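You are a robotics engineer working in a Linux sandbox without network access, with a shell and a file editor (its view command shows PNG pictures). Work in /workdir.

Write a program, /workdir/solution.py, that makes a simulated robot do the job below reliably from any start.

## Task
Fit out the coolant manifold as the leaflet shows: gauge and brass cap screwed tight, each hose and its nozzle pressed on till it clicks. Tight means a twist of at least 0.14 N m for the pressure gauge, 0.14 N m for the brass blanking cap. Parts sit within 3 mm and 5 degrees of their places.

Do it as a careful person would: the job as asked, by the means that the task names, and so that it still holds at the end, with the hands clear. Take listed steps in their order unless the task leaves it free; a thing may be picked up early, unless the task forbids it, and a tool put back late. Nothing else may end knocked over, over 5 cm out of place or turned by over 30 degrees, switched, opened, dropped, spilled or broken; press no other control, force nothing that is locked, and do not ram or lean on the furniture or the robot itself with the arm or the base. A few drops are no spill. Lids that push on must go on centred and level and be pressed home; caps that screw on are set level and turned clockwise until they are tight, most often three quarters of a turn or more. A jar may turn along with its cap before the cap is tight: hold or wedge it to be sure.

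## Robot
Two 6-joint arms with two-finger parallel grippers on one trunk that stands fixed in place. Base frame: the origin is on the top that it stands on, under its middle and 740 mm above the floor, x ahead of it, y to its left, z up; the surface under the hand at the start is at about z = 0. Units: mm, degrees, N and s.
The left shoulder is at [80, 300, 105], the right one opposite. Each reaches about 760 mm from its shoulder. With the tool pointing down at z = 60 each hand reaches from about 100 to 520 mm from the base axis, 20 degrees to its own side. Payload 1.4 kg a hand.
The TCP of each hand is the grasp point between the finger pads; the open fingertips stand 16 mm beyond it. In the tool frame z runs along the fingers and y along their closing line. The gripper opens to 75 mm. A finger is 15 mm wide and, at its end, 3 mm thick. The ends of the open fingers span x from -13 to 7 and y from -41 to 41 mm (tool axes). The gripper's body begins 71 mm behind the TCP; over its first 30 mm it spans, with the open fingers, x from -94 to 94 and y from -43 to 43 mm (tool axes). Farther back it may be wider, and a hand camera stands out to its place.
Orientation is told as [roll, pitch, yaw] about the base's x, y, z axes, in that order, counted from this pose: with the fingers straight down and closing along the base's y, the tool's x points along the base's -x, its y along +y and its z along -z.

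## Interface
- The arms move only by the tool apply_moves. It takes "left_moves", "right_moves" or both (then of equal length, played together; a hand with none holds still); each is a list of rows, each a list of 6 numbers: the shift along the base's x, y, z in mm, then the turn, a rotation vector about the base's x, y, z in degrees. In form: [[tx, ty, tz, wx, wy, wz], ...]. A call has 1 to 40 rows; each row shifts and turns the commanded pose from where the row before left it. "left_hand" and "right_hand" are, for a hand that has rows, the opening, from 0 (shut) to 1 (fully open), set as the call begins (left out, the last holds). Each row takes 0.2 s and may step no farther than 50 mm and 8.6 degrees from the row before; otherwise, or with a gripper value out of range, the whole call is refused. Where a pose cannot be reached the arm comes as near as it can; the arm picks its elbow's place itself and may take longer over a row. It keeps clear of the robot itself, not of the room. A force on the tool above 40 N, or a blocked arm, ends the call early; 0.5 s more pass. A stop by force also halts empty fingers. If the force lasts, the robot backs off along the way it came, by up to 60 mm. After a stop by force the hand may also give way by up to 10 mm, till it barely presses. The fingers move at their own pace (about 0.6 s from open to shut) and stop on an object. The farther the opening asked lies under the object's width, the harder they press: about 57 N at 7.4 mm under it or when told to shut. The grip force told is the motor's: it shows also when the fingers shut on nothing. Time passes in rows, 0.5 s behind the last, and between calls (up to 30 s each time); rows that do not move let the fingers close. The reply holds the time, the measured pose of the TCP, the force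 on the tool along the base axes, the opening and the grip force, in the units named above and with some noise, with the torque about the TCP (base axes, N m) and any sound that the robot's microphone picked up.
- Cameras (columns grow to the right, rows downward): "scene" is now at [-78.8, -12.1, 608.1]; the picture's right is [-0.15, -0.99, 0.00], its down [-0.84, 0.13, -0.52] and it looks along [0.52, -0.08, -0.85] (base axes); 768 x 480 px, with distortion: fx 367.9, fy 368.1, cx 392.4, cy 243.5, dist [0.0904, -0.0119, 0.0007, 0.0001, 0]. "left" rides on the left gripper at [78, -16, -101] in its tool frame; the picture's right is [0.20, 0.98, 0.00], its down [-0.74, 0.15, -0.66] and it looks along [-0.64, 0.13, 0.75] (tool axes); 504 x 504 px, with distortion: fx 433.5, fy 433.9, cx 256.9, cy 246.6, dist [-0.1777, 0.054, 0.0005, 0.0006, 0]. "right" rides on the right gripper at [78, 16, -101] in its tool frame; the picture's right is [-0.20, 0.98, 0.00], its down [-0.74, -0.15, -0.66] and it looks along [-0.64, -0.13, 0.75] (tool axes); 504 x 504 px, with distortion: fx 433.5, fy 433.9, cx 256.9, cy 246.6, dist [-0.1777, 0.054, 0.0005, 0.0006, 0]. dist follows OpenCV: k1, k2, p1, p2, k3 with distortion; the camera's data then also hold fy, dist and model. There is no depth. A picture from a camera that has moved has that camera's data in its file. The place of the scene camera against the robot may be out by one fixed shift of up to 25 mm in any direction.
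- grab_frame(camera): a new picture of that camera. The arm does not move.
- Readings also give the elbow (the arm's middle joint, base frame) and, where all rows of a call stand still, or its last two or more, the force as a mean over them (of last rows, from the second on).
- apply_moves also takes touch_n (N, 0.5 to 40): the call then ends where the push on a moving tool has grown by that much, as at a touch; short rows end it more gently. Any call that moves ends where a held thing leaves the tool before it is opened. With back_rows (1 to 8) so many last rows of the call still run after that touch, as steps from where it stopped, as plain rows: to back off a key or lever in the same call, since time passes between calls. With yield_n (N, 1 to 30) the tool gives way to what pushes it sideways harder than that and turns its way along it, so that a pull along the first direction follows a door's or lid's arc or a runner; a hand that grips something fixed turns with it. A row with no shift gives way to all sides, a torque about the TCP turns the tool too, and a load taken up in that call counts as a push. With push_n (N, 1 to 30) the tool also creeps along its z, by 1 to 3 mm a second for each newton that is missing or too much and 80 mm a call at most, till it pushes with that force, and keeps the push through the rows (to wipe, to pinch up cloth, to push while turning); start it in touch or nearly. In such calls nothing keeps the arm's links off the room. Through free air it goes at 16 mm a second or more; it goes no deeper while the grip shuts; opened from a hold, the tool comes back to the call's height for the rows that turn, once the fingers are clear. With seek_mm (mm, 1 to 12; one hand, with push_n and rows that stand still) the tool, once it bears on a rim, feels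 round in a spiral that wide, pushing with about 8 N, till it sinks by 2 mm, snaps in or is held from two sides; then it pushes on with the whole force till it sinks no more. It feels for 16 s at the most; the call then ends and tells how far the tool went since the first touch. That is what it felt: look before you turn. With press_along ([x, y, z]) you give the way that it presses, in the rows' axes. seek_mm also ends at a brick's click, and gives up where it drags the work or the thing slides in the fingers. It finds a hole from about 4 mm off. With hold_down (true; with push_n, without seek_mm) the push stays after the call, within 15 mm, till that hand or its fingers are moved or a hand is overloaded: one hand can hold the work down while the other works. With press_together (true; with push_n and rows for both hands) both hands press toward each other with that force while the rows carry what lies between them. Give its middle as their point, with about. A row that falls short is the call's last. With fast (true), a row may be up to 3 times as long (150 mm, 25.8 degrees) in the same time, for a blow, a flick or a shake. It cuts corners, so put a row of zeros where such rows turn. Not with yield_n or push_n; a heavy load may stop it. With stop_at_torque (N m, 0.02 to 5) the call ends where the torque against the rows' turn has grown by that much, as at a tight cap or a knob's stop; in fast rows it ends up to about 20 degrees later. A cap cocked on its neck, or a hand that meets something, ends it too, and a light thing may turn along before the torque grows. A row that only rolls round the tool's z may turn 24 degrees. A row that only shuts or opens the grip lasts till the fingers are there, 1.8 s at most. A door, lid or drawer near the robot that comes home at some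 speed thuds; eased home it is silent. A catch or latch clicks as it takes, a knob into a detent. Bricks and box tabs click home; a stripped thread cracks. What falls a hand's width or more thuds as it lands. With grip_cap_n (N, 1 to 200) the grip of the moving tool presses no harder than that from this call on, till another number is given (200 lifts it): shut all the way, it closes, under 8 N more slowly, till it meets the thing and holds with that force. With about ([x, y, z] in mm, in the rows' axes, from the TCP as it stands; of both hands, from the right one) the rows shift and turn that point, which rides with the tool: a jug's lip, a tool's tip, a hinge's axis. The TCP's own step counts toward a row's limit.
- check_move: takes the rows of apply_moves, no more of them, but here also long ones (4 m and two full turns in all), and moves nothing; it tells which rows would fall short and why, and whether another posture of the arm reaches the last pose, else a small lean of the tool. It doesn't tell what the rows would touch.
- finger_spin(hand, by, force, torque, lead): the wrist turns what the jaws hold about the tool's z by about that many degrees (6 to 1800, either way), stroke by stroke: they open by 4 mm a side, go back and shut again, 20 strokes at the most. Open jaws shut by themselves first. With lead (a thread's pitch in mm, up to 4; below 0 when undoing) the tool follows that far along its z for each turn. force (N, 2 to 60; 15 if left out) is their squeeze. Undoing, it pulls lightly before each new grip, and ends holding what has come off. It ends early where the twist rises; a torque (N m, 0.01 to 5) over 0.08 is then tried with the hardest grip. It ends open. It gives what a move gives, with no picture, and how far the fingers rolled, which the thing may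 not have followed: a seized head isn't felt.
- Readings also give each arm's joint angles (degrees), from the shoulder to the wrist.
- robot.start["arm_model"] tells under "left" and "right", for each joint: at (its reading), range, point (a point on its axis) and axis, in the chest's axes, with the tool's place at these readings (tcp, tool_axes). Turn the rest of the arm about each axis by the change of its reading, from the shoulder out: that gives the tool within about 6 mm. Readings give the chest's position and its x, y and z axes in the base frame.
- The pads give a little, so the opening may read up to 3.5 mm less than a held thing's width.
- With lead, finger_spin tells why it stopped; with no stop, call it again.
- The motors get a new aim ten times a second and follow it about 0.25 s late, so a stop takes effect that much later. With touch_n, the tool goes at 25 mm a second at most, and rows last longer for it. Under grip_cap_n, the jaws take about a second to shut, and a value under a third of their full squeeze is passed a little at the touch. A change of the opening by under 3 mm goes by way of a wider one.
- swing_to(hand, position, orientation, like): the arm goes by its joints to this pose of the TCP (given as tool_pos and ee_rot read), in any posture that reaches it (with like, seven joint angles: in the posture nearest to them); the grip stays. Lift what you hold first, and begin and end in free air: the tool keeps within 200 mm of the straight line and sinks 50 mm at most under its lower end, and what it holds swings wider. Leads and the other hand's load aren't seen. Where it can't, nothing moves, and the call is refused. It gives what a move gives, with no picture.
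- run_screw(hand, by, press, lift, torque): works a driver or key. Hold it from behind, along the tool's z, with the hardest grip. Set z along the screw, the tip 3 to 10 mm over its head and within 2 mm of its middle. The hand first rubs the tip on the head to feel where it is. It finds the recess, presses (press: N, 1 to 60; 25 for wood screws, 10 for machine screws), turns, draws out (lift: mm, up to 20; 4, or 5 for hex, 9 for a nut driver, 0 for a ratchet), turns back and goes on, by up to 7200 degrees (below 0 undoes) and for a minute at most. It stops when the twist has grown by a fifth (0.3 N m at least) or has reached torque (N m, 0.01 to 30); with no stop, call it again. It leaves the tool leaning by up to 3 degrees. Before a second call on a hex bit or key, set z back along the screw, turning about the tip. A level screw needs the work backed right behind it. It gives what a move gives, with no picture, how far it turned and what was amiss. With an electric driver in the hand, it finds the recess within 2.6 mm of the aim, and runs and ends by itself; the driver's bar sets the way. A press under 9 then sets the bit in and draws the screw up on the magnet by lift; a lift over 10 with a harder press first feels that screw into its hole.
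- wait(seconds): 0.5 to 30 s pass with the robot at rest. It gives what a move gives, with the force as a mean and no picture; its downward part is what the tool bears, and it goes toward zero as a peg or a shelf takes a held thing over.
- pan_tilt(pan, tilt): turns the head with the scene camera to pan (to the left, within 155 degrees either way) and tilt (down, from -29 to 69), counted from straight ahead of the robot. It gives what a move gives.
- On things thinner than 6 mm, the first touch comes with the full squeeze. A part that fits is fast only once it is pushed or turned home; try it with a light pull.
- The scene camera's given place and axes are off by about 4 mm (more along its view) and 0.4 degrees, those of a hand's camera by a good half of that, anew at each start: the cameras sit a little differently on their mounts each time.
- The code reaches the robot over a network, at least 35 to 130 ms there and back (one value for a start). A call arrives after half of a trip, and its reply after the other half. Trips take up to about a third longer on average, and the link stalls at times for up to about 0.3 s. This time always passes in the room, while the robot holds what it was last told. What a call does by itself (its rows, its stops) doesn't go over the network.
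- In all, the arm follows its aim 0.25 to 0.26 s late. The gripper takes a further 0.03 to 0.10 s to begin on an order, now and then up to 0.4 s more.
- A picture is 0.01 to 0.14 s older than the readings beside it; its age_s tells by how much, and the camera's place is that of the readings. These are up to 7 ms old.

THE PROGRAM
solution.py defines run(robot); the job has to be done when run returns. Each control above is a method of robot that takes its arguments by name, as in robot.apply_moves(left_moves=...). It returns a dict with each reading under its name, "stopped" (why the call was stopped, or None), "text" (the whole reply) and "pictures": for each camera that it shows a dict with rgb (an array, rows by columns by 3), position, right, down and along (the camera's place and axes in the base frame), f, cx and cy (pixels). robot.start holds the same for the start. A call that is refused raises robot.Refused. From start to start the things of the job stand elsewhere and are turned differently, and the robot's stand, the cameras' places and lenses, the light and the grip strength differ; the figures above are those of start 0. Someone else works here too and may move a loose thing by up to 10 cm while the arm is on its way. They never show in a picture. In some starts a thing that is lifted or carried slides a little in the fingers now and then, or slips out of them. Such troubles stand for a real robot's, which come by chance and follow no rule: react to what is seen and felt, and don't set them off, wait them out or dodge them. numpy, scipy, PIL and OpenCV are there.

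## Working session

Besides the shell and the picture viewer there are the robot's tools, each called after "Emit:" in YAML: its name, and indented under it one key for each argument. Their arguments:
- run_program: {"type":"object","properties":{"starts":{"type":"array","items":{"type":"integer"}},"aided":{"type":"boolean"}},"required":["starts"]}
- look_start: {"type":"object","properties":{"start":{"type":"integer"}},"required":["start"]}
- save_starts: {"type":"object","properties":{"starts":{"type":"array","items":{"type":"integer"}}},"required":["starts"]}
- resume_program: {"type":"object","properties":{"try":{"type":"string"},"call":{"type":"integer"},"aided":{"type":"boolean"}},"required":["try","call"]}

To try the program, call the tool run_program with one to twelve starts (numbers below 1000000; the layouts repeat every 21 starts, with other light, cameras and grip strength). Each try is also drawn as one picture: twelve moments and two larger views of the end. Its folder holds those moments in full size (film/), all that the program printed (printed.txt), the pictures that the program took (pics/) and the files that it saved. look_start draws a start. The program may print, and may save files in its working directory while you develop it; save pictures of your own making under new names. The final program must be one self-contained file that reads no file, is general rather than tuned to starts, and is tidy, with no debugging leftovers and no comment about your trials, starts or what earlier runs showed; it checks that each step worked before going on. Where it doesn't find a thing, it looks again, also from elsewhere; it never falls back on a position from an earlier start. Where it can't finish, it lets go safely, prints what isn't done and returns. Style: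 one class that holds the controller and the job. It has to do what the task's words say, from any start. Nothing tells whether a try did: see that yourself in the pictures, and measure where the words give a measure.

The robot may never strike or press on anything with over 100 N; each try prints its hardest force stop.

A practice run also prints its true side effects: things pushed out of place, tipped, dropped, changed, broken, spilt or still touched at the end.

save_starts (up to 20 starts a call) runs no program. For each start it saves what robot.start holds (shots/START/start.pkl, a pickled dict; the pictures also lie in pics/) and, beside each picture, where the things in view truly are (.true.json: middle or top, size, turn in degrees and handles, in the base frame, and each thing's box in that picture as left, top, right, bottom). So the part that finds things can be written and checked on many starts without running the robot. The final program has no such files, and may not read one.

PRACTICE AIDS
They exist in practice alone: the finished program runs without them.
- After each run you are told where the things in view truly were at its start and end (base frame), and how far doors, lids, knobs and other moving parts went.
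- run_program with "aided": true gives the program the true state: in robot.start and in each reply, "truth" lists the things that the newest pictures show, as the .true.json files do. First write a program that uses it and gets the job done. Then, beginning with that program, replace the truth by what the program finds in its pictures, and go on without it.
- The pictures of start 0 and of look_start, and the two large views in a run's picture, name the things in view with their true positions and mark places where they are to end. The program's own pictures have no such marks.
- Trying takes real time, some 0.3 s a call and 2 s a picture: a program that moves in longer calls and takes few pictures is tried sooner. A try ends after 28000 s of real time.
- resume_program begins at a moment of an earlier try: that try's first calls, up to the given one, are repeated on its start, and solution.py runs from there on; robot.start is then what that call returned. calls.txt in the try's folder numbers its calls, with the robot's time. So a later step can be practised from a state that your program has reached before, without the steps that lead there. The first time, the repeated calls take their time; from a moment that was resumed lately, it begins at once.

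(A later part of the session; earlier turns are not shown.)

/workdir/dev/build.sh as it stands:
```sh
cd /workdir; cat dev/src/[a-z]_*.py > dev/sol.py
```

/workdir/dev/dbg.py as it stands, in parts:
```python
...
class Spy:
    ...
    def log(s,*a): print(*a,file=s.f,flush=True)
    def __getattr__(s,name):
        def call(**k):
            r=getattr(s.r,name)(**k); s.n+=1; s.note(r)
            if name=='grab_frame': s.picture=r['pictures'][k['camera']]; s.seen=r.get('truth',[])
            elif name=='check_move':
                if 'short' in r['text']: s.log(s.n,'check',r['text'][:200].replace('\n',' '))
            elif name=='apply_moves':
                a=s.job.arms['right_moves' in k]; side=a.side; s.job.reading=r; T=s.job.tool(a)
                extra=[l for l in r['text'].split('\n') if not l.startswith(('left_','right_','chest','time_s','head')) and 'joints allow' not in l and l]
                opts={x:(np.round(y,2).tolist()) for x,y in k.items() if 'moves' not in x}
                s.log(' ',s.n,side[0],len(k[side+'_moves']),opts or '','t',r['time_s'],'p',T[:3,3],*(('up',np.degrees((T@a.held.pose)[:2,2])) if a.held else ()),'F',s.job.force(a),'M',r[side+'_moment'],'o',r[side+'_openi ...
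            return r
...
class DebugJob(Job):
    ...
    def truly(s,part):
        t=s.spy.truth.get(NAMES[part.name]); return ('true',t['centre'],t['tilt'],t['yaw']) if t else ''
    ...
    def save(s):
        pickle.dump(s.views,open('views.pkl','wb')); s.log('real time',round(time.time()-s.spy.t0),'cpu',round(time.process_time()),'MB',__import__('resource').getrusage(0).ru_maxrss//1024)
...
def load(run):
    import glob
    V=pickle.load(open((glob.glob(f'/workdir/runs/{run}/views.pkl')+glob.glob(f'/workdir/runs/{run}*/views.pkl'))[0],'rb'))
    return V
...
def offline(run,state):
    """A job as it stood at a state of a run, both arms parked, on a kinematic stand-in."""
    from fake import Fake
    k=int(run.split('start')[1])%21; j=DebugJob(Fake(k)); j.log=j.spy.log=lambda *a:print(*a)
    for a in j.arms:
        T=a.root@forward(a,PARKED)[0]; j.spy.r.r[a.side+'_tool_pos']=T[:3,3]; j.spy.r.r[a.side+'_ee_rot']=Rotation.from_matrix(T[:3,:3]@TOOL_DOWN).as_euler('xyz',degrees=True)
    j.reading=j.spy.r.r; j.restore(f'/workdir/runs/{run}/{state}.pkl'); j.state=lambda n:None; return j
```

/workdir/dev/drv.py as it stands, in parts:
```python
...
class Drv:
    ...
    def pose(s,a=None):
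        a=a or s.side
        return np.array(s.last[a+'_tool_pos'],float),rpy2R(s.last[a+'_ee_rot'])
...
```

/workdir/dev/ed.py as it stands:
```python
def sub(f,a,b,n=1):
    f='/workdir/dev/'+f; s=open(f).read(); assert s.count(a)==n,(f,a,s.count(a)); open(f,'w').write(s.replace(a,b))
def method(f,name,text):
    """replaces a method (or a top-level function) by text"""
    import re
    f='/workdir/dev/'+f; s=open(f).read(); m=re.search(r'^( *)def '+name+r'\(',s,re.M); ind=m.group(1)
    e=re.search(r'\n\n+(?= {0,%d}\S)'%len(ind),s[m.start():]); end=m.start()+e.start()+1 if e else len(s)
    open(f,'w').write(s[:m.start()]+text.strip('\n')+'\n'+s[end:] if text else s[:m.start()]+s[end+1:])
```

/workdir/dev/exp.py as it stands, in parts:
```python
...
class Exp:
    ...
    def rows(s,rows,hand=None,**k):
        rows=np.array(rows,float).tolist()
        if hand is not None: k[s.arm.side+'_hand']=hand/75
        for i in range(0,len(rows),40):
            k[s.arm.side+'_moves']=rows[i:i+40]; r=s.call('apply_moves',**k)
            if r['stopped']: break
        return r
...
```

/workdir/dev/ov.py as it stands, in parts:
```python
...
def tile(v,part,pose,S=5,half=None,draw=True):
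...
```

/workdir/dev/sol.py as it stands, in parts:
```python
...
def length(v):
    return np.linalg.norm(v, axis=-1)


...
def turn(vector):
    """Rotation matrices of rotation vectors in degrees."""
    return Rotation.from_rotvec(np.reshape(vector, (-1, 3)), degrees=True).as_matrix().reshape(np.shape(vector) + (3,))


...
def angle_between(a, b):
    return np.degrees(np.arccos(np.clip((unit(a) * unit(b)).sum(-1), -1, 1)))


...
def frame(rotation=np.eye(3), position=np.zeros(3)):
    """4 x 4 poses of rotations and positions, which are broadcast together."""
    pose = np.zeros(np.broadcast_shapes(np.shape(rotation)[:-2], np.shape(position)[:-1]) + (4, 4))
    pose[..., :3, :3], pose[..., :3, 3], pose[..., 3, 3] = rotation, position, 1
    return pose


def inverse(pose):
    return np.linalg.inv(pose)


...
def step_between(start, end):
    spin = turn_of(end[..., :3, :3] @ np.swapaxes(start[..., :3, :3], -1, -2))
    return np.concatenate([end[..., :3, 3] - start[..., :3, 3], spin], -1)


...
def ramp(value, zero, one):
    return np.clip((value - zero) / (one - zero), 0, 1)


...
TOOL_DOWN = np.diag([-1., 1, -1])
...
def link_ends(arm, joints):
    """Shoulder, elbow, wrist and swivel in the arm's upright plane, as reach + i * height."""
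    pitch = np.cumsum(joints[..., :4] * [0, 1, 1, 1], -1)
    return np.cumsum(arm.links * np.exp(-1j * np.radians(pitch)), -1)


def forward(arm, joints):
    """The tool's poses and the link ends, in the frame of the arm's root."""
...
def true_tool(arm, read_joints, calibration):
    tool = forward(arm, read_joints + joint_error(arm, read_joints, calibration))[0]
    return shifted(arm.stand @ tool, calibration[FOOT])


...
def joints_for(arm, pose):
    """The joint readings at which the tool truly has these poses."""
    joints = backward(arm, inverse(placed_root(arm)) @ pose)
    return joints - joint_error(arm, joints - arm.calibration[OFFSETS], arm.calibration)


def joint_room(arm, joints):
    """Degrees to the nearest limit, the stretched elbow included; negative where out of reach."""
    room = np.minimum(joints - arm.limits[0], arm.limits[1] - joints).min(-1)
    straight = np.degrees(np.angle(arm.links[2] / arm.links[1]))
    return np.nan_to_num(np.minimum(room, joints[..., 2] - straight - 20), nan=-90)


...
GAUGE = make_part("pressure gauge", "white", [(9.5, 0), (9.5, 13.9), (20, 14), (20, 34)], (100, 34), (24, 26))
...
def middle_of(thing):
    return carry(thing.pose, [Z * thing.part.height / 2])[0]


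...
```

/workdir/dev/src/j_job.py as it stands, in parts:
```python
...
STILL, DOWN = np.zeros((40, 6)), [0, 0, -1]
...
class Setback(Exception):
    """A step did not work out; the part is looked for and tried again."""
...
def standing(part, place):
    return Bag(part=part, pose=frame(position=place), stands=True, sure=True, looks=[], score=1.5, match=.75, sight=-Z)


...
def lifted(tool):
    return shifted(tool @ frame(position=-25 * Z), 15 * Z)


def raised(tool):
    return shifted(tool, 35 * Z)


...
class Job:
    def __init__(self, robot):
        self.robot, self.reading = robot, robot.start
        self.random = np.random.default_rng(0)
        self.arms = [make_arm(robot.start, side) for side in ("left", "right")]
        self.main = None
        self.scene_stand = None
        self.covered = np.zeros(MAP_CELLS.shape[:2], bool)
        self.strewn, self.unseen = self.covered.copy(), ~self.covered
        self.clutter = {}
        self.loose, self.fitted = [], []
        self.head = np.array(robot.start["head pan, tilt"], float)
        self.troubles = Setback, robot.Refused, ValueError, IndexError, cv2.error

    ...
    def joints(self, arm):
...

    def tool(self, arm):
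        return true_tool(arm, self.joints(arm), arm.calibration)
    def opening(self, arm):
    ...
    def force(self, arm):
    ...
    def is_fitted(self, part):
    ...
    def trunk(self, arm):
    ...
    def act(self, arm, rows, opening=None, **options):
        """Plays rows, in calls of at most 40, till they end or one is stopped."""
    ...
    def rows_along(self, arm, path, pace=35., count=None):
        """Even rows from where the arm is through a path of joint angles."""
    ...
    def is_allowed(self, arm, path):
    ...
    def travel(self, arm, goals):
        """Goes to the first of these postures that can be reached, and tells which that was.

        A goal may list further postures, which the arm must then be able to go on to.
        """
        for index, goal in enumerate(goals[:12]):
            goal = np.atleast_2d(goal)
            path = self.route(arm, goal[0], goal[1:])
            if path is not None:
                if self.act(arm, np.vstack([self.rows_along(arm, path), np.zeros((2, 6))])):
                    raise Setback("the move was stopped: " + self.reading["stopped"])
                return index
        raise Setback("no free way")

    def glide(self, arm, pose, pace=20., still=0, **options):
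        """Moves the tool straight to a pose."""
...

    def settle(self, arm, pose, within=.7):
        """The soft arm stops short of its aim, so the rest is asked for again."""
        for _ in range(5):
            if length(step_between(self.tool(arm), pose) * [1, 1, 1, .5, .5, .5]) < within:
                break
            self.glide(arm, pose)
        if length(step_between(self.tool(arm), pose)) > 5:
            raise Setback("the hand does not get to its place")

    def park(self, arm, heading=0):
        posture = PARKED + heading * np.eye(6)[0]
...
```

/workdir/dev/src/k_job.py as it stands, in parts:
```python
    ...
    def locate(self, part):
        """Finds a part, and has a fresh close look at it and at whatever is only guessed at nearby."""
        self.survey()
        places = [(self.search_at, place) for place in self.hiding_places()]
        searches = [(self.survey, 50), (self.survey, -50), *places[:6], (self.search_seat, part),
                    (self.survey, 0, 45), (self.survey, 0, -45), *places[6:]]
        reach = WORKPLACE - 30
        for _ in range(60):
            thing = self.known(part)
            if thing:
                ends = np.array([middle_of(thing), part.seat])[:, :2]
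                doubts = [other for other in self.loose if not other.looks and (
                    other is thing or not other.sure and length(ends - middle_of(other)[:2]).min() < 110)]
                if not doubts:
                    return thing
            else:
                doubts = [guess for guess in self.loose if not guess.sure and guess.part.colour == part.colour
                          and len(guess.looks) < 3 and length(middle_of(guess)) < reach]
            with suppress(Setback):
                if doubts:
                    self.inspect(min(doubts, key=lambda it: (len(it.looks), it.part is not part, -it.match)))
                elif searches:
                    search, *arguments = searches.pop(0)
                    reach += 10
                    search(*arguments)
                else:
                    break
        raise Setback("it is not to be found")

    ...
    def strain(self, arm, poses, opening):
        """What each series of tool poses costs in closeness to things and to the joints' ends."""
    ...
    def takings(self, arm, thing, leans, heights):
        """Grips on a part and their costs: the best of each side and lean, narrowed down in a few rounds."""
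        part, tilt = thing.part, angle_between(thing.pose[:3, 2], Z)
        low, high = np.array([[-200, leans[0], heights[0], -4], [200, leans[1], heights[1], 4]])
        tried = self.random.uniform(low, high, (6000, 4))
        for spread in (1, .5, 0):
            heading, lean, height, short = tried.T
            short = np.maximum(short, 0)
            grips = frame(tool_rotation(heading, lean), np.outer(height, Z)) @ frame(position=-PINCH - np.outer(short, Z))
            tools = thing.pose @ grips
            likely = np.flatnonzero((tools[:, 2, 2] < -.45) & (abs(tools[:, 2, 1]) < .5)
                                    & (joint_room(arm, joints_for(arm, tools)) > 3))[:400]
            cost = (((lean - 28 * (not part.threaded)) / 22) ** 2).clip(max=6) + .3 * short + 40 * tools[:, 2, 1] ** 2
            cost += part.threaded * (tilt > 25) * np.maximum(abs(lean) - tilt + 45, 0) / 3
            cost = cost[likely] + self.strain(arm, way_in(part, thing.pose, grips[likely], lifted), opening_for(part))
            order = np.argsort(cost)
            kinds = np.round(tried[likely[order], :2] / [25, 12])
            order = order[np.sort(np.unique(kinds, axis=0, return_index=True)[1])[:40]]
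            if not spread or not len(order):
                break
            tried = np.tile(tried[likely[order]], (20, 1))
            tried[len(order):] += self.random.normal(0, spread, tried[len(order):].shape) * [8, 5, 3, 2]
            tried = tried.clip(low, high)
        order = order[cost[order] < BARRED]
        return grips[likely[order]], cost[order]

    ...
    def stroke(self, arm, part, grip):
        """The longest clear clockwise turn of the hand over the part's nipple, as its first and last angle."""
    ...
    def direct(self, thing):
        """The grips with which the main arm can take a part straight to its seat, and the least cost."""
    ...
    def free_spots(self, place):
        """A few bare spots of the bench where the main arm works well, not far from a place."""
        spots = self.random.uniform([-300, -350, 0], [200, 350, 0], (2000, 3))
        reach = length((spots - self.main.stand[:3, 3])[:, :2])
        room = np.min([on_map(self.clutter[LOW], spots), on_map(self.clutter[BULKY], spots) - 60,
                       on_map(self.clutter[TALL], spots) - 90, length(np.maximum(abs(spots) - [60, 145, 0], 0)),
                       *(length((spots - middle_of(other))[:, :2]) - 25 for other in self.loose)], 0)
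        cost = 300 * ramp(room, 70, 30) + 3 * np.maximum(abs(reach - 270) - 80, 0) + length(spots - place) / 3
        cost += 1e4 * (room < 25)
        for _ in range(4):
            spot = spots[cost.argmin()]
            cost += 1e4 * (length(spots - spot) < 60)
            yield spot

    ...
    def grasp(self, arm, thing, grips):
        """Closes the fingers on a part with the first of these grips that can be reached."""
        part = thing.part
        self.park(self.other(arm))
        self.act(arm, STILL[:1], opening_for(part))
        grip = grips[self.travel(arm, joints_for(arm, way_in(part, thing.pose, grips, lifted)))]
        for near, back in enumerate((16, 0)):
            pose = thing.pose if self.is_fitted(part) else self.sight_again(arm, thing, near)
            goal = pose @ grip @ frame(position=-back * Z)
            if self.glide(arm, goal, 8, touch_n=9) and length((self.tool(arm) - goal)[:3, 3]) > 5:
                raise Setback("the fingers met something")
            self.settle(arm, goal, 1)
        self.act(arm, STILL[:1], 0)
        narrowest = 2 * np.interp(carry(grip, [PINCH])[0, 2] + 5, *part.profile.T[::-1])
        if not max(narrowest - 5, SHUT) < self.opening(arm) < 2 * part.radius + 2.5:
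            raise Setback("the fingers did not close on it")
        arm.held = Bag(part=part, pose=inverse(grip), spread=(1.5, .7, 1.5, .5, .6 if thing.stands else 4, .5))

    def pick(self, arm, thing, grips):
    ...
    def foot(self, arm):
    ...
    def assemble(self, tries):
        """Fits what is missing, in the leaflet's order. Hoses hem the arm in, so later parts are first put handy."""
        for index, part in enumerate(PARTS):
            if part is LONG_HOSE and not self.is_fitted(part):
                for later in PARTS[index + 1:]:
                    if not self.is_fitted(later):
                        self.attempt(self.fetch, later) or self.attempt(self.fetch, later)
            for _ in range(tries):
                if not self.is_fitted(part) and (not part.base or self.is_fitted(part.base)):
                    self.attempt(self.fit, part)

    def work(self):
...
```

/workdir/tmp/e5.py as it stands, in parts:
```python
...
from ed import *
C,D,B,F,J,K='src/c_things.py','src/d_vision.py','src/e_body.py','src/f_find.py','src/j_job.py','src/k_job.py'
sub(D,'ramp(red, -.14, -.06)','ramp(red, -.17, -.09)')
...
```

```bash
cd /workdir; cat > dev/slips.py <<'E'
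import glob,re,sys
for f in sorted(glob.glob(f'/workdir/runs/{sys.argv[1]}*/log.txt')):
    L=open(f).read().split('\n'); g=None; part=''; out=[]; n=0; t=0
    for i,l in enumerate(L):
        if 'LOCATE' in l: part=l.split()[2]
        m=re.search(r' t ([\d.]+) p \[(.*?)\]',l)
        if m: t=float(m.group(1)); p=m.group(2)
        if 'grasped' in l or "_hand': 0.0}" in l: n+='grasped' in l; g=t; done=False
        if g and not done and ('left the tool' in l or 'slipped out' in l): out.append(f'#{n} {part} OUT +{t-g:.1f}s z{float(p.split()[2]):.0f}'); done=True
        if 'SLID' in l and g: out.append(f'#{n} {part} slid +{t-g:.1f}s')
    if out: print(f.split('/')[3],n,'|',' ; '.join(out)[:330])
E
python3 dev/slips.py '0[23]'
```

```text
025_start1 0 | #0 wide slid +11.9s
025_start2 0 | #0 medium slid +5.6s ; #0 short slid +5.6s
025_start3 0 | #0 short slid +7.1s ; #0 needle OUT +5.1s z208
025_start4 0 | #0 pressure slid +2.0s ; #0 short slid +5.1s
025_start5 0 | #0 brass slid +7.2s ; #0 short OUT +5.9s z413 ; #0 shower OUT +4.9s z250
028_start11 10 | #8 shower slid +14.0s ; #8 shower slid +17.1s ; #8 shower slid +19.9s ; #9 wide slid +3.1s ; #9 wide slid +15.5s
028_start13 44 | #4 needle OUT +5.6s z185 ; #28 needle slid +2.7s ; #31 needle slid +2.7s ; #34 needle slid +5.3s ; #35 needle slid +5.0s ; #40 needle slid +5.7s ; #44 needle OUT +5.1s z76
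028_start18 10 | #4 brass slid +14.1s
028_start19 10 | #3 brass slid +2.8s ; #3 brass slid +6.7s
028_start2 9 | #6 needle slid +12.5s ; #8 wide slid +8.8s
028_start3 10 | #8 shower slid +9.2s
029_start10 9 | #5 medium slid +12.0s ; #9 wide slid +7.6s
029_start14 12 | #12 wide slid +2.9s
029_start15 10 | #2 pressure OUT +2.9s z79 ; #8 needle slid +6.7s
029_start17 10 | #6 shower slid +6.5s
029_start20 9 | #5 medium slid +2.8s
029_start8 9 | #4 long slid +2.7s ; #4 long slid +9.4s
029_start9 9 | #7 shower slid +6.4s
030_start11 2 | #2 brass slid +7.4s
030_start3 2 | #2 brass OUT +5.5s z118
031_start1 21 | #1 pressure slid +2.8s ; #2 brass OUT +2.8s z61 ; #11 brass OUT +2.9s z59 ; #13 brass OUT +6.3s z60
031_start13 9 | #2 brass slid +6.6s ; #5 short slid +10.2s ; #6 needle OUT +34.4s z135 ; #7 needle slid +2.9s
031_start14 11 | #8 needle slid +17.7s ; #11 wide slid +8.4s
031_start17 10 | #6 shower slid +6.7s ; #6 shower slid +12.3s
031_start19 10 | #10 wide slid +14.9s
031_start4 11 | #1 brass slid +2.8s ; #1 brass slid +13.6s
031_start6 9 | #3 brass slid +8.2s
034_start21 8 | #2 brass slid +12.6s ; #7 shower slid +7.6s ; #8 wide slid +14.2s
034_start22 13 | #1 pressure OUT +5.9s z110 ; #2 pressure OUT +5.5s z264 ; #9 shower OUT +5.9s z289 ; #10 shower OUT +6.4s z115 ; #11 shower slid +9.7s
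034_start23 9 | #6 needle slid +7.7s ; #8 wide slid +7.4s
034_start24 8 | #1 pressure slid +7.0s ; #7 shower slid +6.0s ; #7 shower slid +10.9s
034_start25 10 | #3 brass slid +2.8s ; #10 wide slid +7.5s
034_start26 10 | #8 shower slid +15.1s
034_start28 9 | #6 short slid +7.5s
034_start31 9 | #5 medium slid +6.3s
034_start38 9 | #9 wide slid +7.1s
```

```bash
cd /workdir/dev; grep -h " check " ../runs/034*/log.txt | cut -d' ' -f2- | sed 's/[0-9.]\+/N/g' | cut -c1-150 | sort | uniq -c | sort -rn | head -5; cat ../runs/034*/calls.txt | grep -c check_move; python3 - <<'E'
from ed import *
f='src/j_job.py'
method(f,'route','''    def ranked_paths(self, arm, vias, goal):
        """Joint paths by pairs of postures and their costs, the cheapest first: short, clear, and low with a part in hand."""
        start, hand = self.joints(arm), self.hand(arm)
        least = np.minimum(self.gaps(arm, np.array([start, goal]), hand).min(0) - 2, 15)
        vias = vias[(joint_room(arm, vias) > 3).all(1) & (link_ends(arm, vias)[..., 3].real > 60).all(1)]
        corners = np.concatenate([np.tile(start, (len(vias), 1, 1)), vias, np.tile(goal, (len(vias), 1, 1))], 1)
        paths = np.linspace(corners[:, :-1], corners[:, 1:], 12, axis=2).reshape(len(corners), 36, 6)
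        gaps = self.gaps(arm, paths, hand)
        dread = 20 * (ramp(gaps, 50, 0) ** 3).sum(-1) + bool(arm.held) * true_tool(arm, paths, arm.calibration)[..., 2, 3] / 30
        clash = np.maximum(least - gaps, 0)[..., 1:].max(1).sum(1)
        cost = (abs(np.diff(paths, axis=1)).max(-1) * (1 + dread[:, 1:])).sum(1) + 1e4 * (clash > 0) + 100 * clash
        return corners[np.argsort(cost), 1:], np.sort(cost)

    def route(self, arm, goal, onward):
        """The best of some raised joint paths that keeps well clear of everything; or None."""
        start = self.joints(arm)
        for spread in (.6, 1.3):
            lift = self.random.normal([0, -18, -12, 0, 0, 0], [7, 12, 14, 14, 6, 6], (40, 2, 6)) * spread
            lift[::2, 1] = lift[::2, 0]
            lift[:8] *= np.linspace(0, .5, 8)[:, None, None]
            vias = start + (goal - start) * np.sort(self.random.uniform(0, 1, (40, 2, 1)), 1) + lift
            paths, cost = self.ranked_paths(arm, vias, goal)
            for scatter in (4, 3, 2) if arm.held and len(paths) else ():
                vias = np.tile(paths[:8, :2], (5, 1, 1))
                vias[8:] += self.random.normal(0, scatter, vias[8:].shape)
                paths, cost = self.ranked_paths(arm, vias, goal)
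            for path in paths[cost < 1e4][:3]:
                if self.is_allowed(arm, np.vstack([path, onward])):
                    return path
        return None
''')
sub(f,"if self.act(arm, np.vstack([self.rows_along(arm, path), np.zeros((2, 6))])):","if self.act(arm, np.vstack([self.rows_along(arm, path, 20 if arm.held else 35), STILL[:2]])):")
E
sh build.sh; cat fake.py | head -40
```

```text
      4 check left hand would fall short: row N (row N: the arm would meet the robot's body; short by N mm and N degrees; no clear posture reaches the last po
      1 check left hand would fall short: row N, N, N, N, N (row N: the arm would meet the robot's body; short by N mm and N degrees; no clear posture reaches
      1 check left hand would fall short: row N, N (row N: the arm would meet the robot's body; short by N mm and N degrees; no clear posture reaches the last
1162
from dbg import *
class Fake:
    """Kinematic stand-in: moves exactly, shows a stored scene picture."""
    class Refused(Exception): pass
    def __init__(s,k,scene=None):
        s.start=pickle.load(open(f'/workdir/shots/{k}/start.pkl','rb')); s.r=dict(s.start); s.r['stopped']=None; s.r['text']=''; s.scene=scene
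        s.mount={a:inverse(read_pose(s.r,a))@read_camera(s.start['pictures'][a]) for a in('left','right')}
    def apply_moves(s,**k):
        s.r=dict(s.r)
        for a in('left','right'):
            T=read_pose(s.r,a)
            for row in k.get(a+'_moves',[]):
                row=np.array(row); assert length(row[:3])<=50 and (length(row[3:])<=8.6 or 0),row; T=nudged(T,row)
            s.r[a+'_tool_pos']=T[:3,3]; s.r[a+'_ee_rot']=Rotation.from_matrix(T[:3,:3]@TOOL_DOWN).as_euler('xyz',degrees=True)
            if a+'_hand' in k: s.r[a+'_opening']=k[a+'_hand']*75
        return s.r
    def check_move(s,**k): return dict(text='every row is in reach')
    def grab_frame(s,camera):
        p=dict(s.scene or s.start['pictures'][camera]) if camera=='scene' else dict(s.start['pictures'][camera])
        if camera!='scene':
            C=read_pose(s.r,camera)@s.mount[camera]; p.update(position=C[:3,3],right=C[:3,0],down=C[:3,1],along=C[:3,2])
        return dict(pictures={camera:p})
```

```bash
cd /workdir; ls runs/033_start25/pics | sed 's/.*_//' | sort | uniq -c; ls runs/033_start25/pics | grep png | sed 's/_right.png/r/; s/_scene.png/S/; s/_left.png/l/' | xargs echo | cut -c1-900; python3 - <<'E'
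import json,glob
for f in sorted(glob.glob('/workdir/runs/033_start25/pics/*right.json'))[:75]:
    d=json.load(open(f)); import numpy as np
    print(f.split('/')[-1][:3],np.round(np.array(d['position'])+130*np.array(d['along'])).astype(int).tolist(),end='; ')
E
```

```text
      9 left.json
      9 left.png
    101 right.json
    101 right.png
     22 scene.json
     22 scene.png
000l 000r 000S 004S 007r 011r 015r 018r 022r 026r 030S 034r 037r 041r 045r 049r 052r 057r 061r 072r 076r 086S 090r 094r 099r 106S 109r 114r 121r 128S 131r 136r 142r 149S 152r 157r 164r 171S 174r 178r 186r 193S 196r 200r 208r 215r 218r 226r 315S 318r 321r 325r 330r 340r 344r 353S 356r 360r 364r 370r 373r 381r 441S 444r 447S 450r 453S 456r 459S 462r 465S 468l 471l 474l 477l 480l 483l 486l 490S 493r 497r 502r 510r 513r 517r 524r 527S 530r 534r 538r 547r 550r 556r 563r 566S 569r 573r 579r 587r 590r 596r 602r 606S 609r 613r 616r 622r 625r 631r 638r 641S 644r 648r 653r 663r 666r 673r 680r 684S 687l 693r 698r 704r 707r 713r 719r 728r 735r 741r 745r 748r 751r
000 [401, -298, 125]; 007 [161, -235, 178]; 011 [272, -196, 107]; 015 [273, -236, 150]; 018 [242, -142, 93]; 022 [234, -337, 103]; 026 [310, -267, 102]; 034 [428, -20, 120]; 037 [340, -100, 147]; 041 [337, -243, 139]; 045 [245, -112, 102]; 049 [449, -4, 95]; 052 [422, -26, 118]; 057 [443, 52, 70]; 061 [454, 56, 52]; 072 [452, 54, 75]; 076 [79, -115, 79]; 090 [105, -139, 89]; 094 [73, -111, 70]; 099 [77, -110, 58]; 109 [123, -158, 118]; 114 [74, -110, 71]; 121 [77, -111, 57]; 131 [98, -153, 102]; 136 [74, -109, 74]; 142 [76, -110, 57]; 152 [102, -174, 121]; 157 [76, -109, 72]; 164 [76, -111, 57]; 174 [99, -183, 125]; 178 [75, -112, 73]; 186 [76, -109, 58]; 196 [95, -185, 128]; 200 [76, -108, 71]; 208 [77, -110, 57]; 215 [78, -111, 81]; 218 [294,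 -128, 109]; 226 [296, -128, 83]; 318 [343, -315, 104]; 321 [220, -309, 106]; 325 [400, -284, 51]; 330 [405, -291, 36]; 340 [404, -288, 60]; 344 [225, -520, 59]; 356 [203, -452, 114]; 360 [229, -524, 58]; 364 [229, -520, 40]; 370 [232, -519, 65]; 373 [289, -321, 94]; 381 [290, -321, 69]; 444 [257, -99, 143]; 450 [342, -204, 97]; 456 [221, -307, 99]; 462 [277, -441, 128]; 493 [320, -84, 150]; 497 [338, -72, 126]; 502 [336, -46, 87]; 510 [337, -48, 108]; 513 [292, -222, 136]; 517 [292, -227, 107]; 524 [261, -219, 142]; 530 [248, -81, 133]; 534 [245, -66, 86]; 538 [270, -60, 68]; 547 [263, -61, 88]; 550 [291, -180, 127]; 556 [291, -184, 99]; 563 [251, -170, 115]; 569 [318, -111, 142]; 573 [353, -161, 85]; 579 [351, -170, 59]; 587 [352, -169, 83]; 590 [289, -266, 116]; 596 [289, -268, 90]; 602 [288, -279, 115]; 
```

```bash
cd /workdir; python3 - <<'E'
import cv2,numpy as np
p='runs/033_start25/pics/'
a=[cv2.imread(p+f'{n}_right.png')[::-1,::-1] for n in ('094','099','208')]
cv2.imwrite('tmp/m.png',np.hstack(a))
E
sed -n 76,100p runs/033_start25/calls.txt | xargs echo | sed 's/apply_moves/m/g; s/grab_frame/G/g; s/check_move/c/g'
```

```text
76 136.9 s m 77 137.0 s G 78 138.2 s m 79 139.0 s m 80 139.8 s m 81 139.9 s G 82 141.3 s m 83 142.1 s m 84 144.3 s m 85 144.6 s c 86 149.6 s m 87 149.7 s G 88 151.2 s c 89 156.4 s m 90 156.5 s G 91 158.8 s m 92 159.1 s c 93 162.7 s m 94 162.7 s G 95 164.0 s m 96 164.8 s m 97 165.6 s m 98 166.3 s m 99 167.2 s m 100 167.3 s G
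```

View /workdir/tmp/m.png

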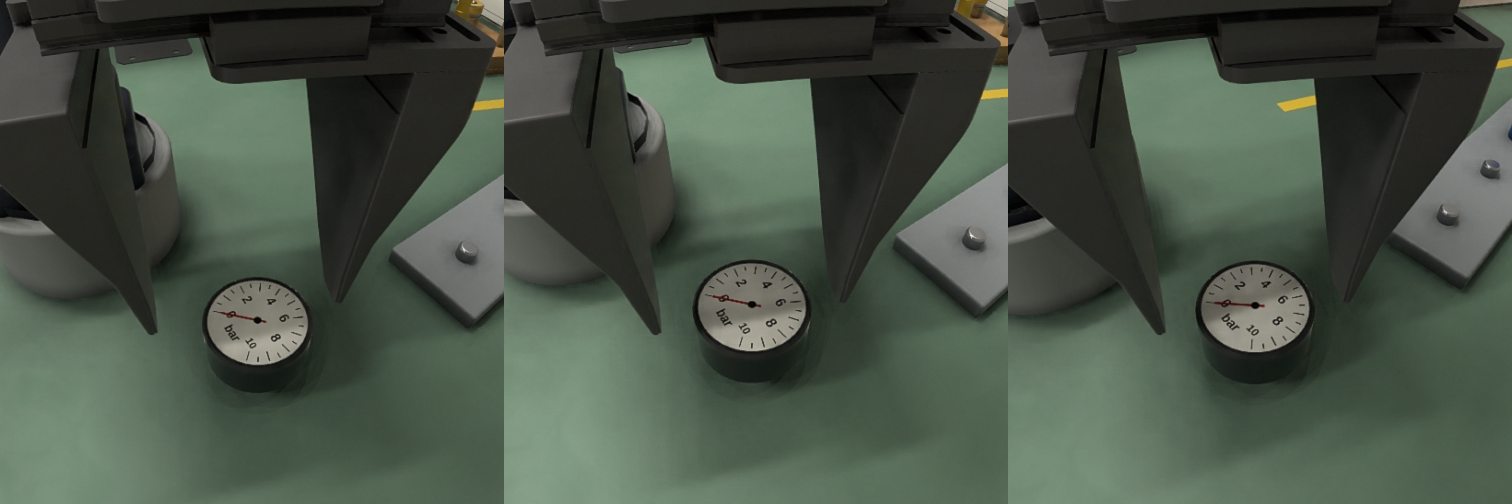

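```bash
cd /workdir; grep -h "touch_n" runs/0{28,29,31,34}*/log.txt | wc -l; grep -H -B1 -A1 "touch_n.*\['" runs/0{28,29,31,34}*/log.txt | grep -v "^--" | grep touch_n | sed 's#runs/##; s#/log.txt##' | cut -c1-220 | head -20; echo; grep -h -B7 "does not get to its place" runs/0{28,29,31,34}*/log.txt | cut -c1-150 | head -40
```

```text
920
028_start13:  746 r 5 {'touch_n': 8} t 1120.3 p [-133.9   65.2   34.1] up [ 8.1 56.7] F [-0.5  1.2  2.2] M [-0.02, 0.0, 0.03] o 0.0 39.1 ['stopped in row 5 (right hand): the force on the tool changed by as muc']
028_start13:  970 r 2 {'touch_n': 9} t 1428.7 p [-205.2    9.5   30.4] F [0.1 0.1 0.8] M [-0.02, -0.04, 0.01] o 34.9 0.0 ['right hand out of reach, approached as far as the arm can: row 2 (row ']

   again [ -0.5  -0.9   5.1  -5.7 -23.3  -0.1] [37.  48.7  5.2]
  218 r 15 {'touch_n': 9} t 356.5 p [31.9 49.7 50.1] F [ 1.7 -3.3  4.1] M [0.21, 0.1, 0.05] o 43.6 0.1 
  219 r 2  t 357.5 p [31.4 50.9 48.5] F [ 1.9 -6.5  9.4] M [0.49, 0.21, 0.04] o 43.0 0.1 
  220 r 2  t 358.5 p [30.9 52.  47.4] F [ 1.8 -7.3 15.2] M [0.63, 0.29, 0.11] o 43.1 0.1 
  221 r 1  t 359.2 p [29.9 53.5 46.4] F [ 4.2 -9.6 19.4] M [0.8, 0.45, 0.12] o 42.9 0.1 
  222 r 1  t 360.1 p [28.9 54.1 41.8] F [  2.8 -13.   23.5] M [1.08, 0.55, 0.18] o 42.5 0.0 
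  223 r 1  t 360.9 p [27.4 53.4 39.8] F [  3.2 -13.   25.5] M [1.12, 0.59, 0.14] o 42.1 0.0 
SETBACK Setback('the hand does not get to its place')
--
   again [ 2.2 -1.7 -1.2 -0.2  0.8 -0. ] [184.5 212.2   9. ]
  398 r 6 {'touch_n': 9} t 655.8 p [171.8 203.9  81.7] F [-1.2 -1.  -0.7] M [-0.05, 0.01, 0.01] o 35.0 0.0 
  399 r 1  t 656.5 p [172.2 203.5  82.1] F [-0.6 -0.6 -0.8] M [-0.01, -0.01, -0.02] o 35.0 0.1 
  400 r 1  t 657.3 p [173.3 203.4  80.6] F [-3.1 -3.  -0.8] M [0.0, -0.04, -0.04] o 35.0 0.3 
  401 r 1  t 658.1 p [171.  205.3  83.4] F [-4.2 -3.4 -1.4] M [0.03, -0.02, 0.0] o 35.0 0.0 
  402 r 1  t 658.9 p [174.4 203.9  86.9] F [-3.8 -3.3 -1.4] M [0.06, -0.03, -0.03] o 35.0 0.1 
  403 r 1  t 659.7 p [170.5 203.5  75.2] F [2.6 1.6 1.4] M [-0.02, -0.01, 0.01] o 35.0 0.1 
SETBACK Setback('the hand does not get to its place')
```

```bash
cd /workdir/dev; python3 - <<'E'
from ed import *
f='src/j_job.py'
method(f,'settle','''    def settle(self, arm, pose, within=.7):
        """The soft arm stops short of its aim, so the rest is asked for again, with less insistence each time."""
        for slack in (1, 1.2, 1.5, 2, 2.5):
            if length(step_between(self.tool(arm), pose) * [1, 1, 1, .5, .5, .5]) < within * slack:
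                return
            if self.glide(arm, pose) or length(self.force(arm)) > 15:
                break
        if length(step_between(self.tool(arm), pose)) > 5:
            raise Setback("the hand does not get to its place")
''')
sub(f,"        self.loose, self.fitted = [], []\n","        self.loose, self.fitted = [], []\n        self.failed_grips, self.failed_searches = [], []\n")
f='src/k_job.py'
sub(f,"""            cost = cost[likely] + self.strain(""","""            cost += sum(12 * (length(step_between(failed, tools)) < 30) for failed in self.failed_grips)
            cost = cost[likely] + self.strain(""")
sub(f,"""        for near, back in enumerate((16, 0)):
""","""        self.failed_grips.append(thing.pose @ grip)
        for near, back in enumerate((16, 0)):
""")
sub(f,"            self.settle(arm, goal, 1)\n        self.act(arm, STILL[:1], 0)\n        narrowest","            self.settle(arm, goal, 1.3)\n        self.act(arm, STILL[:1], 0)\n        narrowest")
sub(f,"""            raise Setback("the fingers did not close on it")
""","""            raise Setback("the fingers did not close on it")
        self.failed_grips.pop()
""")
sub(f,"""        raise Setback("it is not to be found")""","""        self.failed_searches.append(part.name)
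        raise Setback("it is not to be found")""")
sub(f,"""                if not self.is_fitted(part) and (not part.base or self.is_fitted(part.base)):
""","""                ready = not part.base or self.is_fitted(part.base)
                if ready and not self.is_fitted(part) and self.failed_searches.count(part.name) < 3:
""")
sub(f,"""                       *(length((spots - middle_of(other))""","""                       length(spots - self.trunk(self.main)[0, :3]) - 130,
                       *(length((spots - middle_of(other))""")
sub('dbg.py',"            if name=='grab_frame'","            if name=='apply_moves' and r['stopped'] and 'torque' not in r['stopped']: s.log('STOPPED',r['stopped'][:160])\n            if name=='grab_frame'")
E
sh build.sh; cat > chaos.py <<'E'
from dbg import *
class Chaos(DebugJob):
    """practice only: lets parts fall at random moments of a carry"""
    P=.5
    def travel(s,arm,goals):
        r=s.__dict__.setdefault('luck',np.random.default_rng(int(abs(s.spy.start['left_tool_pos'][0])*100)+s.spy.n)); d=s.__dict__.setdefault('drops',[])
        s.armed=bool(arm.held) and arm.held.part.name not in d and len(d)<4 and r.random()<s.P
        try: return super().travel(arm,goals)
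        finally: s.armed=False
    def act(s,arm,rows,opening=None,**k):
        if getattr(s,'armed',False):
            s.armed=False; s.drops.append(arm.held.part.name); i=int(s.luck.integers(0,len(rows)-1))
            if i: super().act(arm,rows[:i])
            s.log('CHAOS',arm.held.part.name,'row',i,'of',len(rows),'foot',s.foot(arm),'tilt %.0f'%angle_between((s.tool(arm)@arm.held.pose)[:3,2],Z))
            super().act(arm,np.vstack([rows[i:i+3],STILL[:2]]),s.opening(arm)+4); super().act(arm,STILL[:1],0)
            s.reading['stopped']='chaos'; return 'chaos'
        return super().act(arm,rows,opening,**k)
    def locate(s,part):
        try: return super().locate(part)
        finally: s.log('TRULY',part.name,s.truly(part))
def chaos_run(robot):
    j=Chaos(robot)
    try: j.work()
    except Exception: j.log(traceback.format_exc()); print(traceback.format_exc()[-600:])
    j.save()
E
cat > t42.py <<'E'
from t32 import *
j=offline('034_start22',[l.split()[1][:-4] for l in open('/workdir/runs/034_start22/log.txt') if l.startswith('STATE')][2]); a=j.main
j.failed_grips=[]; j.loose=[t for t in j.loose if t.part.colour!='white']
t=standing(GAUGE,[-37.8,144,0]); j.loose.append(t); g,c=j.direct(t); j.loose.pop()
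def put(q):
    T=a.root@forward(a,q)[0]; r=j.spy.r.r; r[a.side+'_tool_pos']=T[:3,3]; r[a.side+'_ee_rot']=Rotation.from_matrix(T[:3,:3]@TOOL_DOWN).as_euler('xyz',degrees=True); r[a.side+'_opening']=39; j.reading=r
a.held=Bag(part=GAUGE,pose=inverse(g[0])); f,l=j.stroke(a,GAUGE,g[0]); goal=joints_for(a,raised(frame(turn(f*Z),GAUGE.seat)@g[0]))
for k in range(5):
    put(joints_for(a,lifted(t.pose@g[k]))); t0=time.time(); p=j.route(a,goal,np.zeros((0,6)))
    if p is None: print('none'); continue
    P=np.vstack([j.joints(a),p]); P=np.linspace(P[:-1],P[1:],12,axis=1).reshape(-1,6); print(true_tool(a,P,a.calibration)[::3,2,3],j.gaps(a,P,j.hand(a))[:,1:].min(),len(j.rows_along(a,p,20)),time.time()-t0)
E
python3 t42.py
```

```text
DIRECT PRES(-38,144|1.5) 9 cost 1.1 lean 0 h 26 0.9s
   stroke (np.float64(390.0), np.float64(320.0))
[ 75.   87.   99.2 111.6 119.9 119.9 120.1 120.2 120.3 115.6 111.  106.7] 15.614298383468881 12 1.2490687370300293
[ 75.   82.1  87.2  85.6  82.9  99.  117.7 138.9 154.2 141.1 127.5 113.5] 15.632444193430025 58 1.209338665008545
[ 75.   81.9  89.   96.1 100.4 103.3 105.2 106.9 108.3 106.6 105.4 104.5] 15.592106786620477 54 1.2508671283721924
[ 75.   81.7  88.3  94.9  99.2 106.4 113.7 121.1 126.  120.1 114.1 108. ] 15.96830418241916 6 1.2587521076202393
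[ 75.   80.2  85.   89.3  92.  102.4 113.5 125.5 133.9 125.8 117.7 109.5] 15.917972032028857 13 1.216904640197754
```

```bash
cd /workdir; cat > solution.py <<'E'
import sys; sys.path.insert(0,'/workdir/dev')
from chaos import *
def run(robot): chaos_run(robot)
E
```

```text
(no output)
```

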